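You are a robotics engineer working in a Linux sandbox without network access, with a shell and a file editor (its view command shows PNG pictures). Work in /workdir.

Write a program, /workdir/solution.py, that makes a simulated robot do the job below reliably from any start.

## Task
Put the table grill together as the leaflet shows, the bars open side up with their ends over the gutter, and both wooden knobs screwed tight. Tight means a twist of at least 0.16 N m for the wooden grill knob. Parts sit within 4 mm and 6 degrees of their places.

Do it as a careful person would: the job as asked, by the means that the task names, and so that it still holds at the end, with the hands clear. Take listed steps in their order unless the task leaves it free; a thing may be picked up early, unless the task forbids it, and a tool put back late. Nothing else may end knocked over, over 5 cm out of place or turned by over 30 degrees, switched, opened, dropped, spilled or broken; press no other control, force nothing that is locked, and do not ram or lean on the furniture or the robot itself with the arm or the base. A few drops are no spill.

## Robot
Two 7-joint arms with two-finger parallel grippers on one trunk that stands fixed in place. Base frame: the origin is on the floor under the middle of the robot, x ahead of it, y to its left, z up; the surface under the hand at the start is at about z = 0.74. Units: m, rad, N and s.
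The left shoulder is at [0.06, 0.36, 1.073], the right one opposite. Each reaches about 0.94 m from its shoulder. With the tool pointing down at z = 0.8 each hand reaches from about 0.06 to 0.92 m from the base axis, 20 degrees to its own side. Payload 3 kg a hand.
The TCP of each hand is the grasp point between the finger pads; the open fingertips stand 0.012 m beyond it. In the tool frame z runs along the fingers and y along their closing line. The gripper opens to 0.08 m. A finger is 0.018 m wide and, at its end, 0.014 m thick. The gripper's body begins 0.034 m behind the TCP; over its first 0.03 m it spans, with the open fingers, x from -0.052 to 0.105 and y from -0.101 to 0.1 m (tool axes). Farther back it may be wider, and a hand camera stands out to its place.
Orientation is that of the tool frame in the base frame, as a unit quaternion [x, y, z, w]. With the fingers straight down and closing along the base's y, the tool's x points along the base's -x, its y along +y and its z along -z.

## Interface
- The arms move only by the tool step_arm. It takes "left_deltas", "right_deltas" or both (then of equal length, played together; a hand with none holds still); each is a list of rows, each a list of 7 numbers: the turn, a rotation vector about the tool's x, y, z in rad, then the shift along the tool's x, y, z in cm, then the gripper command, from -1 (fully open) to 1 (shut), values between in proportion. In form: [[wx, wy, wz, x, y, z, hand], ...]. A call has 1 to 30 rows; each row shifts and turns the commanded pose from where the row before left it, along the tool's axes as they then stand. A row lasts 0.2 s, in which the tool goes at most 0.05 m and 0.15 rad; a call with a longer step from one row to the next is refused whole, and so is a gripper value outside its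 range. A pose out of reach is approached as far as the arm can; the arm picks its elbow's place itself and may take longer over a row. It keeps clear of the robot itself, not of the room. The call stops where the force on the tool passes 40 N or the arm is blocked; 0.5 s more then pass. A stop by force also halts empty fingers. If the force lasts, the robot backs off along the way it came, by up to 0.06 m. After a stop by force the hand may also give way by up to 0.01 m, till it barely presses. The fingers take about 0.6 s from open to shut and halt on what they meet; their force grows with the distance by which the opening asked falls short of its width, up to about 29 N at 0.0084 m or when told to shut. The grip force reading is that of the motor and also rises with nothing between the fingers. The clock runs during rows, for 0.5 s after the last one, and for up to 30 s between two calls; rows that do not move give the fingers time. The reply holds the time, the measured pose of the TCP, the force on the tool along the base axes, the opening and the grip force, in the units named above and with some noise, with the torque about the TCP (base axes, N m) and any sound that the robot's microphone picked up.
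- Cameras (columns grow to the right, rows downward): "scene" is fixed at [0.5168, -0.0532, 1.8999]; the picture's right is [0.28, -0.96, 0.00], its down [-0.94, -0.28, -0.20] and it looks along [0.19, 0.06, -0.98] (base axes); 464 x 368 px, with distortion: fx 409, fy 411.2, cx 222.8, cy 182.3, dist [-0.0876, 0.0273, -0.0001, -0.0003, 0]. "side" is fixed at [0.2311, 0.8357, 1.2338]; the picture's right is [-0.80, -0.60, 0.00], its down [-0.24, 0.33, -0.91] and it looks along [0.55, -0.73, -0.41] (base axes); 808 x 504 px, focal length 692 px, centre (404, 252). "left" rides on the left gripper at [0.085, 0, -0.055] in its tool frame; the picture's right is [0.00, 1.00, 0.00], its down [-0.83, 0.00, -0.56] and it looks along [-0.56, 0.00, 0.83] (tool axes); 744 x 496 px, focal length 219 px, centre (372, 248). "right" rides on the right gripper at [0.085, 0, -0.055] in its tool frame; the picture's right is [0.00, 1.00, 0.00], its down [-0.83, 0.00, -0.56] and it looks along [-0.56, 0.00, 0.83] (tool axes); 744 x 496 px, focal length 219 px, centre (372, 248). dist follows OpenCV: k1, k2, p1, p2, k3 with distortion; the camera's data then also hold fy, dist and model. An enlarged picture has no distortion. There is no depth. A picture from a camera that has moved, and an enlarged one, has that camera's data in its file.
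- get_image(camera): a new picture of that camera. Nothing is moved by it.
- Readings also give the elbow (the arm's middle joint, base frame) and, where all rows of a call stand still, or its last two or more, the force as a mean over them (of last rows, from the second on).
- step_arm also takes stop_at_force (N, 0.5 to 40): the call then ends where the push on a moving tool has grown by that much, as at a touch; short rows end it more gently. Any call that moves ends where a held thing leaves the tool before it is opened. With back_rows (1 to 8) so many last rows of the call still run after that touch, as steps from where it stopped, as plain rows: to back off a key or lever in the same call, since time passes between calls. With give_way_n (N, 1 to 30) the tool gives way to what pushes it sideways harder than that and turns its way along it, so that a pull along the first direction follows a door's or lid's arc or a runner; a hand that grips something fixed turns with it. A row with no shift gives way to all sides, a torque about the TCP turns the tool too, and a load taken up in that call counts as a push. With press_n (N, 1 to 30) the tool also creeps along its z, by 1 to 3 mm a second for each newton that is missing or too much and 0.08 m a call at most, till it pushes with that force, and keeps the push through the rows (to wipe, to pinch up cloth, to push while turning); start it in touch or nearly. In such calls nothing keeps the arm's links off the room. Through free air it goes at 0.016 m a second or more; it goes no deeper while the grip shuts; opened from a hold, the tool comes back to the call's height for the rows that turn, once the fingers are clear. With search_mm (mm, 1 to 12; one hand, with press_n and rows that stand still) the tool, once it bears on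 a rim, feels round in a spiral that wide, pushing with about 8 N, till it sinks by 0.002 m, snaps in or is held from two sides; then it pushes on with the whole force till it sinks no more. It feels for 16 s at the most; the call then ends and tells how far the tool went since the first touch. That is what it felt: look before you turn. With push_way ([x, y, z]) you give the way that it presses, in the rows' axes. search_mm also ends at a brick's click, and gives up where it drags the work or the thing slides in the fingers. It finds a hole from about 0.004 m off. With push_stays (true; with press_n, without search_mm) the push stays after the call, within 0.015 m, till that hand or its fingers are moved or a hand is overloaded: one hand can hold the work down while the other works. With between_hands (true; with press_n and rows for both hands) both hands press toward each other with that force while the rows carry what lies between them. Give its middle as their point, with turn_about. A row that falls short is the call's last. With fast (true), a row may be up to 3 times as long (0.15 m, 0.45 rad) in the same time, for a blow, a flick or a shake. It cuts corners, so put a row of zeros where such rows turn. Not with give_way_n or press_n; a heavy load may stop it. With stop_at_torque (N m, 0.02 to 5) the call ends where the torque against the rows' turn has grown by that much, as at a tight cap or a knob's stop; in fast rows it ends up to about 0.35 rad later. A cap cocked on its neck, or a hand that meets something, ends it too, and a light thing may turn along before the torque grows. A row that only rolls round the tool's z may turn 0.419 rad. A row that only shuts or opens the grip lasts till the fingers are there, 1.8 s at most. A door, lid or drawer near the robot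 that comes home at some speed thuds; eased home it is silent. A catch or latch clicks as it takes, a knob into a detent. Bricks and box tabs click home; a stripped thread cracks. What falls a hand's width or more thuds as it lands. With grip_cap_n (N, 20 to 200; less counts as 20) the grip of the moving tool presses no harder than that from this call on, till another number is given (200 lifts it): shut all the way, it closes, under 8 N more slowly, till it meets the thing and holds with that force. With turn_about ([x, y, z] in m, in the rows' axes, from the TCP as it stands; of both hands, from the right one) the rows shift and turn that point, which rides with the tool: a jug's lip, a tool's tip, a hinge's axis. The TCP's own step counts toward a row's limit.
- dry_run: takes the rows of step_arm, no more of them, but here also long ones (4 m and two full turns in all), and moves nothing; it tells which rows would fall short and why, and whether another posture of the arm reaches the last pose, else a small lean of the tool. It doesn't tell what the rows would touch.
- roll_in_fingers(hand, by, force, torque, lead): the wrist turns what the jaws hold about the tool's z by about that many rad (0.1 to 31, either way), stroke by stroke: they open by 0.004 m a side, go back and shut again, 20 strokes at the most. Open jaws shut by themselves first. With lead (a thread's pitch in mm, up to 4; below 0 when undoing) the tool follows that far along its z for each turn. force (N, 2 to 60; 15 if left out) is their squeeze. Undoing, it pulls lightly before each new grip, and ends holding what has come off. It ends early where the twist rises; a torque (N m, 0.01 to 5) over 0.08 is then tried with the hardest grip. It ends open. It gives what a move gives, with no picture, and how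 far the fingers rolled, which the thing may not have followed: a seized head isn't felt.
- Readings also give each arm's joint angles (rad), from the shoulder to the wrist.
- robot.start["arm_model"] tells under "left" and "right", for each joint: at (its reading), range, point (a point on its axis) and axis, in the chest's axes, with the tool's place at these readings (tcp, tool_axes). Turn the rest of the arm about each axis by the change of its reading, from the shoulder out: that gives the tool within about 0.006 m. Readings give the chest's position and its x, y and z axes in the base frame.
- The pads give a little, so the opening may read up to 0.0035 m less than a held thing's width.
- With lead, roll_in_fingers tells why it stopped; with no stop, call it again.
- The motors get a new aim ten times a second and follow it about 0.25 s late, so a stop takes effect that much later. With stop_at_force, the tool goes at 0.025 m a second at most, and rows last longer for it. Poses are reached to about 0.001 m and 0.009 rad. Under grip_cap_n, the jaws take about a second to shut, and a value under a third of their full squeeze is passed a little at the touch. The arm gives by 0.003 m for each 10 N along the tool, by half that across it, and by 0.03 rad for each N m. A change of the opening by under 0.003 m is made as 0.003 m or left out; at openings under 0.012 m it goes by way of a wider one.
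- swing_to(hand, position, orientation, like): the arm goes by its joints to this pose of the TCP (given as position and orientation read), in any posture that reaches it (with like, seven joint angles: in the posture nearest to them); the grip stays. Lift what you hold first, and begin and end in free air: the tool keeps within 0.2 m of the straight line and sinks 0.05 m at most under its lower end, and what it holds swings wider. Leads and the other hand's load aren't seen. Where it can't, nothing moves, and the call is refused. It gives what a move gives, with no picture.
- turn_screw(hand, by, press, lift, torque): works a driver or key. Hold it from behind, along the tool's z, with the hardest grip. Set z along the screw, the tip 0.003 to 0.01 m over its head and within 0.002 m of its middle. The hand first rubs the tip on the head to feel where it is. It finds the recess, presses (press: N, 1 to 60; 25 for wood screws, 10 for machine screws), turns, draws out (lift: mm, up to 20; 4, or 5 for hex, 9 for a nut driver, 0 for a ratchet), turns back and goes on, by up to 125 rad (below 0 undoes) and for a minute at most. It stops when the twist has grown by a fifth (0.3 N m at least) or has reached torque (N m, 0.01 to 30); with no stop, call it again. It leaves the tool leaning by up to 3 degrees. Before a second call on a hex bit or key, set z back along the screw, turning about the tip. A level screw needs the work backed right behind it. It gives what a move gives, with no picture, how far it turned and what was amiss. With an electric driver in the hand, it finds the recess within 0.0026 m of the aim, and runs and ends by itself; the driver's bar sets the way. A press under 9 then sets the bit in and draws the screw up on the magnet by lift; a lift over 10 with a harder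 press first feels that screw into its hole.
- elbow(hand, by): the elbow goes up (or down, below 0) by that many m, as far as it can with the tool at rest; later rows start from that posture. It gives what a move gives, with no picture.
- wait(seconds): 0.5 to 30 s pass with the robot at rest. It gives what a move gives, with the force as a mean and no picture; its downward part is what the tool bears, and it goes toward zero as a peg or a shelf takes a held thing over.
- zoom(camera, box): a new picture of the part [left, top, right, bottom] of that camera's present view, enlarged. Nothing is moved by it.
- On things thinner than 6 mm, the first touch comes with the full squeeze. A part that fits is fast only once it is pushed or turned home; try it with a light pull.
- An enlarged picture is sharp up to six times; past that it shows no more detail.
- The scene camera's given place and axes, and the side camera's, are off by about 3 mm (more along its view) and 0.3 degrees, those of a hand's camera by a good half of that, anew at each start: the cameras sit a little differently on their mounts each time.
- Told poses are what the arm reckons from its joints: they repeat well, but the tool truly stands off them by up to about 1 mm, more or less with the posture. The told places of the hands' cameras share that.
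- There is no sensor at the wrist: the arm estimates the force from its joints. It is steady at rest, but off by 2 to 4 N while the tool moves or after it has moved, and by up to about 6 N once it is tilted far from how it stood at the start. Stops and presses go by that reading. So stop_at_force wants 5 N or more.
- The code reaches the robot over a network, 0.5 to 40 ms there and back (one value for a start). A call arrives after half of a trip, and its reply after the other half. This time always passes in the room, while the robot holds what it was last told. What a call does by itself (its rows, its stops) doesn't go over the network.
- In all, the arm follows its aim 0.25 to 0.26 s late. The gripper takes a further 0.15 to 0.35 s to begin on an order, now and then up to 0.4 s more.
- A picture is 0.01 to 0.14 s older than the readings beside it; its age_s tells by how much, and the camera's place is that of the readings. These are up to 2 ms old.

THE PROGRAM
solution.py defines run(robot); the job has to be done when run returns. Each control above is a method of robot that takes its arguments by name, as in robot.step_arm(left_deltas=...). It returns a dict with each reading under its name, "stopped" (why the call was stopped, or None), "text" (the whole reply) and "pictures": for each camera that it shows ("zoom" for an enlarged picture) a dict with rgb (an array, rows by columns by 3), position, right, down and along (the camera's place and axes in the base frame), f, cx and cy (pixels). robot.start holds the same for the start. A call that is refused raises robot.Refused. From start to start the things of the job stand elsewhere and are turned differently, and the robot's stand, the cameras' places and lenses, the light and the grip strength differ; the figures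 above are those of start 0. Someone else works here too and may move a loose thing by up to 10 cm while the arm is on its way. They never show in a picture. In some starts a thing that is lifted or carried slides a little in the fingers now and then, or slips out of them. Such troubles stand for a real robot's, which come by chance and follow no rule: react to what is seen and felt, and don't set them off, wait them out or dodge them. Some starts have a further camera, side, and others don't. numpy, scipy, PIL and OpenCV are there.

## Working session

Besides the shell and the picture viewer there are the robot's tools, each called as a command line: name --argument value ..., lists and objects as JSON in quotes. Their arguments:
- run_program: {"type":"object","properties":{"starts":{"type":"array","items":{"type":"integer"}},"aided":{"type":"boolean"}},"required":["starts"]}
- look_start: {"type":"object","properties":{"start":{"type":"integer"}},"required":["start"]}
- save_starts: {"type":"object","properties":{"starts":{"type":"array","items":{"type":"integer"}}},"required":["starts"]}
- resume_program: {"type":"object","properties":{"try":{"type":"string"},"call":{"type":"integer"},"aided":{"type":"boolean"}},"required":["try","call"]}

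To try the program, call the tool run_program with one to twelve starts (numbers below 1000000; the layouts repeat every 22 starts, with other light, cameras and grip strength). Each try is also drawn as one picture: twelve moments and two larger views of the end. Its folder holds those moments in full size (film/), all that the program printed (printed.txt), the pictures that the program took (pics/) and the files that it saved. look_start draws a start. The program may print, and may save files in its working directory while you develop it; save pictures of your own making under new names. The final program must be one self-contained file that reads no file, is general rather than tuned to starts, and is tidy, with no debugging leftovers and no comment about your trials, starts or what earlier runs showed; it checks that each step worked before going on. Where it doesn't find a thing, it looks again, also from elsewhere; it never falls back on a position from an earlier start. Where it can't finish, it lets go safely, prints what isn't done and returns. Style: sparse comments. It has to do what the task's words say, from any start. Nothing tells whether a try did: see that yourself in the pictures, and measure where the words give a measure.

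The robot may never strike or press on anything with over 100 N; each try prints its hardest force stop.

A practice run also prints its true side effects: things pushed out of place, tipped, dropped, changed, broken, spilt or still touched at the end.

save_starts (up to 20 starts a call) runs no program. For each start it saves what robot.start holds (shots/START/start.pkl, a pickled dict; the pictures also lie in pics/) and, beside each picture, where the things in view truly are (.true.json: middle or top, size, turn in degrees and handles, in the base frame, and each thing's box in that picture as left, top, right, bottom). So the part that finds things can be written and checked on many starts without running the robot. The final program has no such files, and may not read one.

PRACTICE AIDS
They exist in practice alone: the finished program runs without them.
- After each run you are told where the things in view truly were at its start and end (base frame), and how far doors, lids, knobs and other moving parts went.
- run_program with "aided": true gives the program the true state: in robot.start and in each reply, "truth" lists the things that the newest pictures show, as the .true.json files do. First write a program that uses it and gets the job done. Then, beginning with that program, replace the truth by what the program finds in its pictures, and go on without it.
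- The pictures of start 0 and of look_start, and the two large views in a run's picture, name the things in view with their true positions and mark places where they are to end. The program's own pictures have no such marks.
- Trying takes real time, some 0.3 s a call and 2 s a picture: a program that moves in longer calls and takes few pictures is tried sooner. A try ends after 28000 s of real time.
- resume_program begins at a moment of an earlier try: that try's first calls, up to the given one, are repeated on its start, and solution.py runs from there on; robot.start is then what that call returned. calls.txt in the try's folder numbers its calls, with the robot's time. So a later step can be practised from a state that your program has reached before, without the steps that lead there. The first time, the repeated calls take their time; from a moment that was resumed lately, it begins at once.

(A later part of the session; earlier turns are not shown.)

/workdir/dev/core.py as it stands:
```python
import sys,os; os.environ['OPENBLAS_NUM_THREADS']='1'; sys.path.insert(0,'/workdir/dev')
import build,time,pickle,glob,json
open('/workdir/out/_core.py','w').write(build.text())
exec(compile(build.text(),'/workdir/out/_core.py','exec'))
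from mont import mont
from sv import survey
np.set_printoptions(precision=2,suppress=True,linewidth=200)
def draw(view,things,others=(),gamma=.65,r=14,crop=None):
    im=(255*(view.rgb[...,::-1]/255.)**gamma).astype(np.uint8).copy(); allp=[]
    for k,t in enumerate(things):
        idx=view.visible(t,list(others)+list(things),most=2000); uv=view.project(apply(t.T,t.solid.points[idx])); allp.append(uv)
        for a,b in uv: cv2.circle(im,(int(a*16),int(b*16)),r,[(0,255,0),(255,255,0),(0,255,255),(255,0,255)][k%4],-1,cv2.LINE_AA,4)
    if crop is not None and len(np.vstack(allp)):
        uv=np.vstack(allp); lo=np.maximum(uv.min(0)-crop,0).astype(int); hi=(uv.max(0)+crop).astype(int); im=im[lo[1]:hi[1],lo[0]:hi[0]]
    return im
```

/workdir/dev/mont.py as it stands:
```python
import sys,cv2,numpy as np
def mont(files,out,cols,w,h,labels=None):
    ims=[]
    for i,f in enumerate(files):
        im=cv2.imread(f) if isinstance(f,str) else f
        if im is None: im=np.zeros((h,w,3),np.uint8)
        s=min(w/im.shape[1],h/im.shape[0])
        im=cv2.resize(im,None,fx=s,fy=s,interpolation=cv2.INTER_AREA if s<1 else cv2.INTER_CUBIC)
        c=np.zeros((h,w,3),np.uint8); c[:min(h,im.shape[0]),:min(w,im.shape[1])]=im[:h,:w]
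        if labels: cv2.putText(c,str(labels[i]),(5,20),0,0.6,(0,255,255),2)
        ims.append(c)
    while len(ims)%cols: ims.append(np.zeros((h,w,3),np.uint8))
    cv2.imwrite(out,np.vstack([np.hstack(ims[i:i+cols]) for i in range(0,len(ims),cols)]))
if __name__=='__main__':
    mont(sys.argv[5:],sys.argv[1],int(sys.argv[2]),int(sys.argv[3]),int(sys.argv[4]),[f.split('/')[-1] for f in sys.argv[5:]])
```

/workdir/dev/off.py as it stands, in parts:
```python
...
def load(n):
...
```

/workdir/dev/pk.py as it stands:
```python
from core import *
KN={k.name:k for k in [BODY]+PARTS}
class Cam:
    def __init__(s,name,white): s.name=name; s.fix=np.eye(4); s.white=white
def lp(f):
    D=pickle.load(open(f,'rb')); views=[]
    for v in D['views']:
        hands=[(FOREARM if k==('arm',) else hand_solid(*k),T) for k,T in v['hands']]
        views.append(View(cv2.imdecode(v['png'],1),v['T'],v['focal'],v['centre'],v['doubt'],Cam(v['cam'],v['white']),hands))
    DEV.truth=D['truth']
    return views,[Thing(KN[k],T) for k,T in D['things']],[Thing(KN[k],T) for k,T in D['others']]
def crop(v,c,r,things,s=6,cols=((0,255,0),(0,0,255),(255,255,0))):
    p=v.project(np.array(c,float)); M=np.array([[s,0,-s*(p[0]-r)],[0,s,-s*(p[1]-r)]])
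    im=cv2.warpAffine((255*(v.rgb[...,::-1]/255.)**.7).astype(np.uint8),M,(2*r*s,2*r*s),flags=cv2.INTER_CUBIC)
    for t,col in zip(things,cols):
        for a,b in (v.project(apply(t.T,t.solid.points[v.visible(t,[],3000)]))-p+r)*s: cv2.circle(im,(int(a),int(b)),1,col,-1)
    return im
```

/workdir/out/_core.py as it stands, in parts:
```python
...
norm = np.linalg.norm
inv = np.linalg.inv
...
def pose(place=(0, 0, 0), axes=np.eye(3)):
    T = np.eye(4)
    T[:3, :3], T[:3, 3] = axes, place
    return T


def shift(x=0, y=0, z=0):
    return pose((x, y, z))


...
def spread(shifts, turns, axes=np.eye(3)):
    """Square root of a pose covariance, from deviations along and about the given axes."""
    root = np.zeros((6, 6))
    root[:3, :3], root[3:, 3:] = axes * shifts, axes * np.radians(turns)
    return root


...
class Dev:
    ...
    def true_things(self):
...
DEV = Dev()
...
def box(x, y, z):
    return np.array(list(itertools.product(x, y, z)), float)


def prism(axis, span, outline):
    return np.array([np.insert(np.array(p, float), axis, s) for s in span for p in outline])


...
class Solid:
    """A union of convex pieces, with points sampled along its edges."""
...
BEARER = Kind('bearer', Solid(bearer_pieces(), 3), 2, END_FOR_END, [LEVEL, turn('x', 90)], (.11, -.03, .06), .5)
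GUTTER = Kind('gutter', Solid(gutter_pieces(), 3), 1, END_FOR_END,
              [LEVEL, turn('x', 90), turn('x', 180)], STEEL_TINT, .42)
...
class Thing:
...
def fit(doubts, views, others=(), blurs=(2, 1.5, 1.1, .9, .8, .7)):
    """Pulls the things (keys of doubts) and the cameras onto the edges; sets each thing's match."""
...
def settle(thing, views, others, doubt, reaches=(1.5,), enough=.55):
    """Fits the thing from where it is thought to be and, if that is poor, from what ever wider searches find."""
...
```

View /workdir/dev/m.jpg

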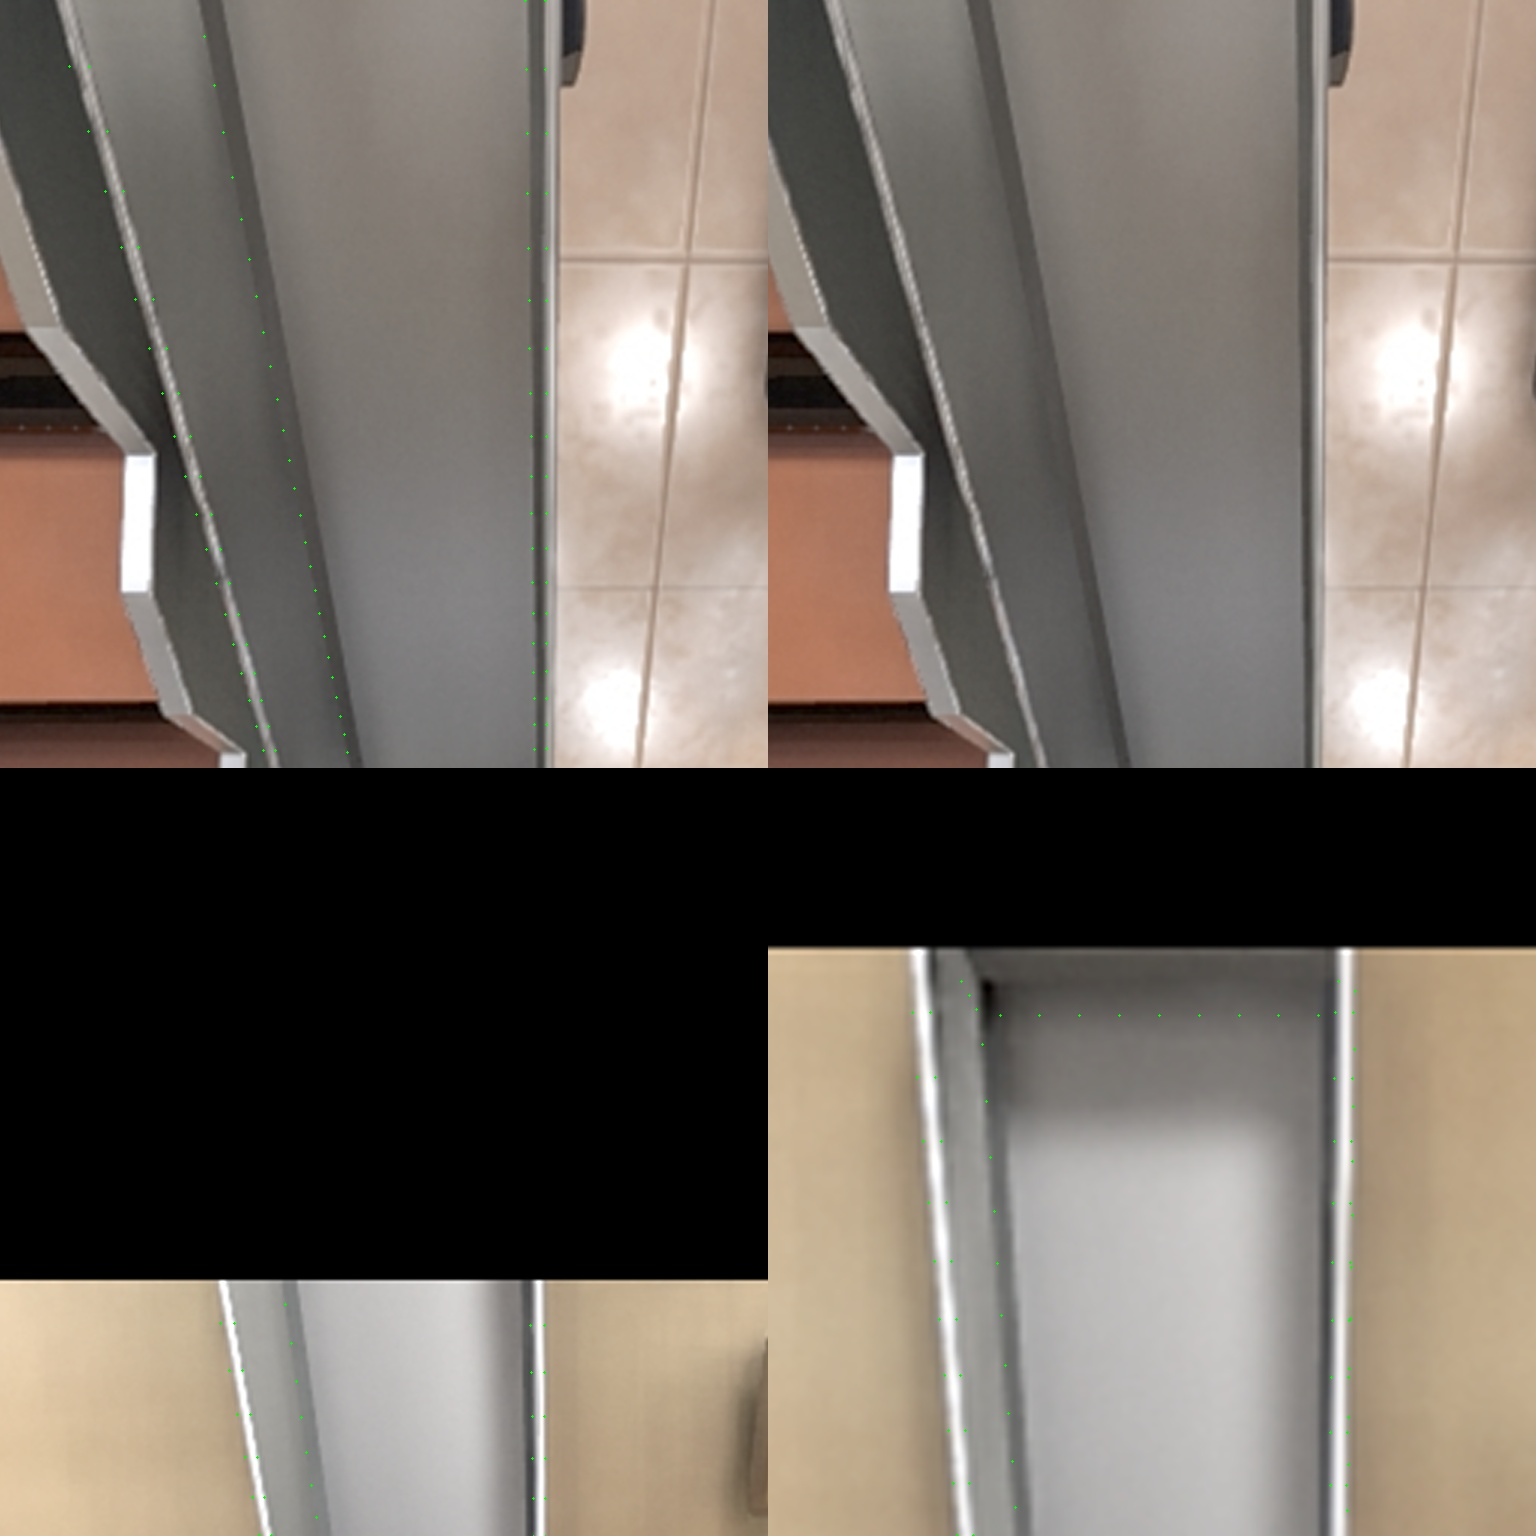

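```bash
cd /workdir/dev && cat > fit_gut.py <<'E'
from pk import *
def pieces(c,t,e=3,h=11):
    k=t*.414; out=[box((-132,132),(-14.5+c,14.5-c),(-11,-11+t))]
    out=[prism(0,(-132,132),[(-14.5+c,-11),(14.5-c,-11),(14.5-c-k,-11+t),(-14.5+c+k,-11+t)])]
    for s in (-1,1):
        out.append(prism(0,(-132,132),[(s*(14.5-c),-11),(s*14.5,-11+c),(s*(14.5-t),-11+c+k),(s*(14.5-c-k),-11+t)]))
        out.append(prism(0,(-132,132),[(s*14.5,-11+c),(s*(14.5-t),-11+c+k),(s*(14.5-t),h),(s*14.5,h)]))
        out.append(prism(0,(s*(132-e),s*132),[(q*y,z) for q in (-1,1) for y,z in ((14.5-c-k,-11+t),(14.5-t,-11+c+k),(14.5-t,h))]))
    return out
data=[]
for f in sorted(glob.glob('../runs/016_*/d*_held.pkl')+glob.glob('../runs/016_*/d*_left.pkl')+glob.glob('../runs/016_*/d*_pick.pkl')):
    D=pickle.load(open(f,'rb'))
    if D['things'][0][0]=='gutter' and not ('start6' in f and 245<int(f.split('/d')[-1][:3])<295):
        V,T,O=lp(f); tr=[t for t in DEV.true_things() if t.kind is GUTTER][0]
        if len(T)>1:
            for v in V:
                v.doubt=spread(1,.3)
            fit({T[1]:spread(0,0)},V,O+T)
            for v in V: v.doubt=spread(.2,.05); v.correction=np.zeros(6)
        data.append((f,V,T,O,tr))
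print(len(data))
def ev(c,t,e=3,verbose=False):
    S=Solid(pieces(c,t,e),3) if c else GUTTER.solid; ms=[];es=[]
    for f,V,T,O,tr in data:
        g=Thing(GUTTER,pose(tr.place,T[0].T[:3,:3])); g.solid=S; W=[copy.copy(v) for v in V]
        settle(g,W,O+T[1:],spread(1,1),(1,),.9); ms.append(g.match); es.append((g.place-tr.place)@g.T[:3,:3])
        if verbose: print(f[-26:],'%.2f'%g.match,es[-1])
    print(c,t,e,'%.3f'%np.mean(ms),np.sqrt(np.mean(np.square(es),0)),flush=True)
if __name__=='__main__':
    ev(0,0)
    for c in (2,2.5,3,3.5):
        for t in (1,1.2,1.5): ev(c,t)
E
time python3 fit_gut.py
```

```text
18
0 0 3 0.460 [1.05 0.92 0.65]
2 1 3 0.463 [1.12 1.07 0.69]
2 1.2 3 0.465 [1.33 0.96 0.66]
2 1.5 3 0.465 [1.26 0.99 0.66]
2.5 1 3 0.462 [1.2  0.97 0.63]
2.5 1.2 3 0.463 [1.06 1.05 0.63]
2.5 1.5 3 0.461 [1.14 0.91 0.61]
3 1 3 0.464 [1.34 1.   0.61]
3 1.2 3 0.466 [1.37 0.96 0.6 ]
3 1.5 3 0.463 [1.07 0.9  0.66]
3.5 1 3 0.467 [1.31 0.99 0.64]
3.5 1.2 3 0.465 [1.25 0.98 0.72]
3.5 1.5 3 0.461 [1.07 0.9  0.57]
real	0m44.336s
user	0m42.631s
sys	0m0.690s
```

```bash
cd /workdir/dev && python3 - <<'E'
from pk import *
import fit_gut
S=Solid(fit_gut.pieces(2,.9),3)
for kind in ('gutter','bar','bearer'):
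  out=[]
  for f in sorted(glob.glob('../runs/016_*/d*_held.pkl')):
    D=pickle.load(open(f,'rb'))
    if D['things'][0][0]!=kind or len(D['views'])<3: continue
    V,T,O=lp(f); H=V[0].hands[0][1]; g=T[0]
    res=[]
    for dy in (-1,-.5,0,.5,1):
        G=Thing(g.kind,H@shift(y=dy)@inv(H)@g.T)
        if kind=='gutter': G.solid=S
        W=[copy.copy(v) for v in V]
        for v in W: v.doubt=spread(0,0)
        fit({G:spread((2,.5,1.5),(1.5,2,.5),H[:3,:3])},W[:2],O+T[1:])
        res.append((G.match,(inv(G.T)@H)[:3,3],np.degrees(np.arcsin((inv(G.T)@H)[2,1]))))
    m,p,a=max(res,key=lambda r:r[0]); out.append((m,abs(p[1]),p[2],a*np.sign(p[1])*np.sign((inv(G.T)@H)[1,1])))
    if len(out)>14: break
  print(kind); print(np.array(out).T)
E
```

```text
18
gutter
[[  0.55   0.56   0.57   0.59   0.58   0.56   0.57   0.57]
 [169.25 223.68 176.15 156.18 159.51 156.06 160.49 159.45]
 [181.25 182.95 186.13 186.53 184.41 185.2  178.77 189.04]
 [  0.26   0.44   0.03   1.5   -0.55   0.26  -1.02   0.56]]
bar
[[ 0.52  0.5   0.52  0.56  0.55  0.51  0.52  0.41  0.44  0.51  0.46  0.48  0.5   0.43  0.52]
 [10.65 10.6  10.43 10.94 11.24 11.25 10.86 11.02 11.34 11.23 10.4  10.82 11.1  10.57 10.73]
 [13.58 13.65 15.87 13.47 12.71 12.55 12.46 14.88 13.8  13.64 17.22 14.24 13.77 13.57 13.55]
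 [ 0.8   0.41 -0.33 -1.11 -3.17 -3.17 -3.2  -1.5  -3.09 -2.33  0.4  -0.73 -1.78  0.57  0.26]]
bearer
[[  0.63   0.58   0.63   0.63   0.64   0.63   0.64   0.59]
 [197.29 340.38 250.17 387.82 205.72 347.03 189.03 323.3 ]
 [182.38 183.4  173.99 177.78 180.49 187.28 183.42 184.82]
 [  0.71   1.44   0.19   0.52   0.79   1.55   0.91   2.39]]
```

```bash
cd /workdir/dev && python3 - <<'E'
from pk import *
import fit_gut
for kind,S in (('gutter',Solid(fit_gut.pieces(2,.9),3)),('gutter',Solid(fit_gut.pieces(2,.7),3)),('gutter',Solid(fit_gut.pieces(2.4,.9),3)),('gutter',GUTTER.solid),('bearer',BEARER.solid)):
  out=[]
  for f in sorted(glob.glob('../runs/016_*/d*_held.pkl')):
    D=pickle.load(open(f,'rb'))
    if D['things'][0][0]!=kind or len(D['views'])<3: continue
    V,T,O=lp(f); g=T[0]; H=min((h for _,h in V[0].hands),key=lambda h:norm(h[:3,3]-g.place)); tr=min([t for t in DEV.true_things() if t.kind is g.kind],key=lambda t:norm(t.place-g.place))
    for v in V[1:]: v.doubt=spread(1,.3)
    V[0].doubt=spread(0,0); fit({T[1]:spread(0,0)},V,O+T)
    res=[]
    for dy in (-1,-.5,0,.5,1):
        G=Thing(g.kind,H@shift(y=dy)@inv(H)@g.T); G.solid=S
        W=[copy.copy(v) for v in V]
        for v in W: v.doubt=spread(0,0)
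        settle(G,W,O+T[1:],spread((2,.5,1.5),(1.5,2,.5),H[:3,:3]),(1,))
        res.append((G.match,(inv(G.T)@H)[:3,3],np.degrees(np.arcsin((inv(G.T)@H)[2,1])),G.place-tr.place))
    m,p,a,e=max(res,key=lambda r:r[0]); out.append((m,abs(p[1]),p[2],a*np.sign(p[1])*np.sign((inv(G.T)@H)[1,1]),*e))
    if len(out)>14: break
  print(kind); print(np.array(out).T)
E
```

```text
18
gutter
[[ 0.46  0.43  0.47  0.44  0.46  0.45  0.46  0.47]
 [13.64 13.98 13.58 13.16 13.11 13.58 13.71 13.68]
 [ 9.37 10.24  9.31  8.38  8.37  8.53  8.83 12.42]
 [-0.2  -0.04 -0.15  1.06 -0.04  0.31  0.16 -0.14]
 [ 1.32  0.19  0.84  0.13  0.44  0.75  1.37  0.88]
 [ 0.5  -1.06 -0.7  -1.37 -1.44 -1.81 -1.35 -1.05]
 [ 0.52  0.73  0.54  1.97  1.16  1.24  1.09  0.62]]
gutter
[[ 0.45  0.43  0.47  0.44  0.46  0.45  0.46  0.47]
 [13.45 13.98 13.58 13.17 13.11 13.58 13.71 13.68]
 [ 9.09 10.24  9.31  8.39  8.37  8.53  8.83 12.42]
 [-0.26 -0.04 -0.15  1.1  -0.04  0.31  0.16 -0.14]
 [ 1.11  0.19  0.84  0.15  0.44  0.75  1.37  0.88]
 [ 0.51 -1.06 -0.7  -1.37 -1.44 -1.81 -1.35 -1.05]
 [ 0.79  0.73  0.54  1.97  1.16  1.24  1.09  0.62]]
gutter
[[ 0.45  0.43  0.47  0.43  0.46  0.45  0.46  0.47]
 [13.45 13.98 13.58 13.61 13.11 13.58 13.71 13.68]
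 [ 9.09 10.24  9.31  8.95  8.37  8.53  8.83 12.42]
 [-0.26 -0.04 -0.15  0.49 -0.04  0.31  0.16 -0.14]
 [ 1.11  0.19  0.84  0.52  0.44  0.75  1.37  0.88]
 [ 0.51 -1.06 -0.7  -1.54 -1.44 -1.81 -1.35 -1.05]
 [ 0.79  0.73  0.54  1.27  1.16  1.24  1.09  0.62]]
gutter
[[ 0.46  0.43  0.47  0.43  0.46  0.45  0.46  0.47]
 [13.71 13.98 13.58 13.61 13.11 13.58 13.71 13.68]
 [ 9.16 10.24  9.31  8.95  8.37  8.53  8.83 12.42]
 [-0.42 -0.04 -0.15  0.49 -0.04  0.31  0.16 -0.14]
 [ 1.35  0.19  0.84  0.52  0.44  0.75  1.37  0.88]
 [ 0.48 -1.06 -0.7  -1.54 -1.44 -1.81 -1.35 -1.05]
 [ 0.68  0.73  0.54  1.27  1.16  1.24  1.09  0.62]]
bearer
[[ 0.58  0.55  0.58  0.58  0.64  0.59  0.6   0.56]
 [ 0.09  0.11  0.01  0.06  0.13  0.14  0.17  0.14]
 [17.78 14.81 14.87 14.85 14.53 14.76 17.4  13.63]
 [-1.22  1.35 -0.34 -0.76 -0.81 -2.05 -0.95 -2.63]
 [ 0.64  0.81 -0.44  0.44  0.32  0.88  0.36  0.84]
 [ 0.22  0.01 -0.27 -0.02  0.24  0.09 -0.88 -0.53]
 [ 0.75  1.59  0.8   0.88  0.44  0.35  0.52  0.72]]
```

```bash
cd /workdir/dev && sed -i 's/g=Thing(GUTTER,pose(tr.place,T\[0\].T\[:3,:3\])); g.solid=S;/GUTTER.solid=S; g=Thing(GUTTER,pose(tr.place,T[0].T[:3,:3]));/; s/for c in (2,2.5,3,3.5)/for c in (1.5,2,2.5,3)/; s/for t in (1,1.2,1.5)/for t in (.7,.9,1.2)/' fit_gut.py && python3 fit_gut.py
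```

```text
18
0 0 3 0.460 [1.05 0.92 0.65]
1.5 0.7 3 0.480 [0.7  0.61 0.8 ]
1.5 0.9 3 0.487 [0.87 0.67 0.78]
1.5 1.2 3 0.480 [0.91 0.67 0.7 ]
2 0.7 3 0.511 [0.76 0.67 0.54]
2 0.9 3 0.520 [0.56 0.63 0.6 ]
2 1.2 3 0.521 [0.63 0.59 0.85]
2.5 0.7 3 0.470 [0.56 0.61 0.85]
2.5 0.9 3 0.483 [0.5  0.58 1.12]
2.5 1.2 3 0.489 [0.55 0.55 1.4 ]
3 0.7 3 0.440 [0.55 0.51 0.79]
3 0.9 3 0.440 [0.47 0.53 0.92]
3 1.2 3 0.432 [0.49 0.59 1.12]
```

```bash
cd /workdir && cat runs/01[56]_*/log.txt | awk '/== fill/{k=$5} /lowered/{print k,$4,$5,$6}' | sort | awk '{a[$1]=a[$1]" "$4} END{for(k in a)print k":"a[k]}' | cut -c1-700; cat runs/016_*/log.txt | awk '/== fill/{k=$5} /before/{print k,$4}' | sort | awk '{a[$1]=a[$1]" "$2} END{for(k in a)print k":"a[k]}'
```

```text
brick: -0.07 -0.07 -0.09 -0.19 -0.44 -0.44 -0.56 -0.67 0.01 0.07 0.34 0.40 0.87 0.91 1.47 3.60 -0.3 0.1 -0. 0.1 -0.6 0.7 0.6 0.2 -0.3 0.4 0.1 -0.7 0.3 0.2 0.3 0.1 0.5 0.2 0.4 -0.6 0.2 0.8 -0.2 0.1 -0.1 1.4 0.9 0.1 0.3 0.2 0.2 0.4
bearer: 0.21 0.35 0.60 0.79 0.81 1.34 10.83 5.17 0.64 0.65 0.3 0.8 -0.6 -0.3 -0.5 -0.3 0.1 0.5 -0.3 1. 0.3 0.5 0.2 0.5 0.2 0.1
knob: 14.82 7.25 7.30 7.32 8.30 8.36 8.57 8.64 8.37 0.4 -0. 0.2 -0. -0.2
gutter: 5.68 5.35 -0.22 4.57 4.60 4.62 4.86 4.90 7.95 5.46 0.30 1.53 4.28 4.47 4.49 5.45 0.79 0.5 -0. 0. 0.1 0.4 0.2 0.1 -0.5
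bar: 0.27 0.57 0.64 0.65 0.75 0.85 0.86 0.88 0.93 0.96 0.97 1.01 1.02 1.09 1.13 1.19 1.23 1.23 1.27 1.28 1.31 1.45 1.70 4.06 -0.1 -0.3 0.1 0.1 0.6 0.3 0.1 0.4 0.4 0.4 -0.5 0.3 0.3 0.1 -0.2 0.2 0.2 -0.5 1. 0.4 0.1 0. -0.1 -0.2 0.1 0.6 -0.7 1.4 -0.5 -0.3 0.2 0.2 0.2 0.3 -0.4 0.2
brick: -0.16 -0.32 -0.33 -0.42 -1.16 -1.23 -1.29 -1.34 -1.44 -1.69 -1.71 -1.78 -2.48 -2.57 -2.60 0.30
bearer: -0.30 -0.42 -0.53 -0.96 -1.05 -1.15 -1.22 -1.29
knob: 0 0 0 0 0 0 0 0
gutter: 1.05 1.99 10.22 2.66 2.78 8.90 9.83
bar: -0.02 -0.23 -0.28 -0.37 -0.38 -0.49 -0.51 -0.51 -0.52 -0.61 -0.66 -0.69 -0.73 -0.78 -0.85 -0.89 -0.99 -1.04 -1.20 -1.28 0.14 0.42 0.55 0.64
```

```bash
cd /workdir && python3 - <<'E'
import json,glob,cv2,numpy as np
for n in (20,16,17,2,4):
    f=sorted(glob.glob('shots/%d/pics/*scene.true.json'%n))[0]; D=json.load(open(f)); D=D if isinstance(D,list) else D['things']
    print(n,[(t['name'].split()[-1],t['centre'],t['yaw'],t['tilt']) for t in D if (n==20 and t['name'].split()[-1] in('gutter','bearer','brick','body')) or t['tilt']>2 and 'knob' not in t['name'] or t['centre'][2]<.76])
E
cat dev/t_plan.py; python3 dev/mont.py dev/m.jpg 3 640 508 shots/20/pics/*scene.png shots/16/pics/*scene.png shots/17/pics/*scene.png shots/2/pics/*scene.png shots/4/pics/*scene.png shots/12/pics/*scene.png
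```

```text
20 [('body', [0.735, -0.053, 0.781], -85.0, 0), ('bar', [0.568, 0.315, 0.748], 4.0, 0), ('bearer', [0.743, -0.312, 0.766], 0.0, 0), ('bearer', [0.743, -0.349, 0.766], 0.0, 0), ('gutter', [0.852, -0.38, 0.762], -179.0, 0), ('brick', [0.67, -0.451, 0.763], -90.0, 0), ('brick', [0.67, -0.515, 0.763], -90.0, 0), ('brick', [0.814, -0.451, 0.763], -90.0, 0), ('brick', [0.814, -0.515, 0.763], -90.0, 0)]
16 [('brick', [0.896, -0.263, 0.752], -161.0, 0), ('knob', [0.546, 0.222, 0.756], 48.0, 90)]
17 [('brick', [0.64, -0.457, 0.762], -86.0, 10)]
2 [('bar', [0.581, 0.536, 0.748], -178.0, 0)]
4 [('bar', [0.585, 0.327, 0.748], 170.0, 0)]
from off import *
class R:
    def __init__(s,n): s.start=pickle.load(open(f'../shots/{n}/start.pkl','rb'))
DEV.log=lambda *a: a[0]=='shove' and print('   ',*map(DEV.fmt,a))
for n in map(int,sys.argv[1:]):
    V=load(n); sc=V['scene']; hv=[V[k] for k in ('watchl','watchr','topl','topr','midl','midr')]
    b=find_body(sc,hv); balance_white(sc,[b]); job=Job(R(n)); job.body=b
    job.parts=[t for t in DEV.true_things() if t.kind is not BODY]; T0=time.time(); out=[]; job.room=room=Room(sc,job.things)
    for t in job.parts:
        if t.kind is KNOB and abs(t.T[2,0])<.5 : t.T=t.T
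    job.ground=ConvexHull(np.vstack([apply(t.T,t.solid.corners)[:,:2] for t in job.things])).equations
    for k,step in enumerate(STEPS):
        T=station(job.rig.arms,b,room,job.loose)
        if T is not b.T: out.append('(%d,%d %s)'%(*T[:2,3],'ok' if wall_grips(job.rig.arms,body_way(b,T,room,job.loose),job.parts) else 'NOGRIP')); job.shift_body(T)
        out.append('|')
        for slot in sorted(step, key=lambda slot: apply(job.body.T, slot.T[:3, 3])[1]):
            loose=[p for p in job.loose if p.kind is slot.kind]; route=Route(job,slot)
            cost,take=route.best_take(loose)
            out.append('%s%.0f%s'%(take[0].name[0],cost,'*'*bool(route.onward(take[0],take[3],2)[1])) if take else 'NONE')
            if not take: route.best_shove(loose,cost)
            th=take[1] if take else loose[0]; th.T=b.T@slot.T; job.filled[slot]=th
    print(n,*out,'%.0fs'%(time.time()-T0))
```

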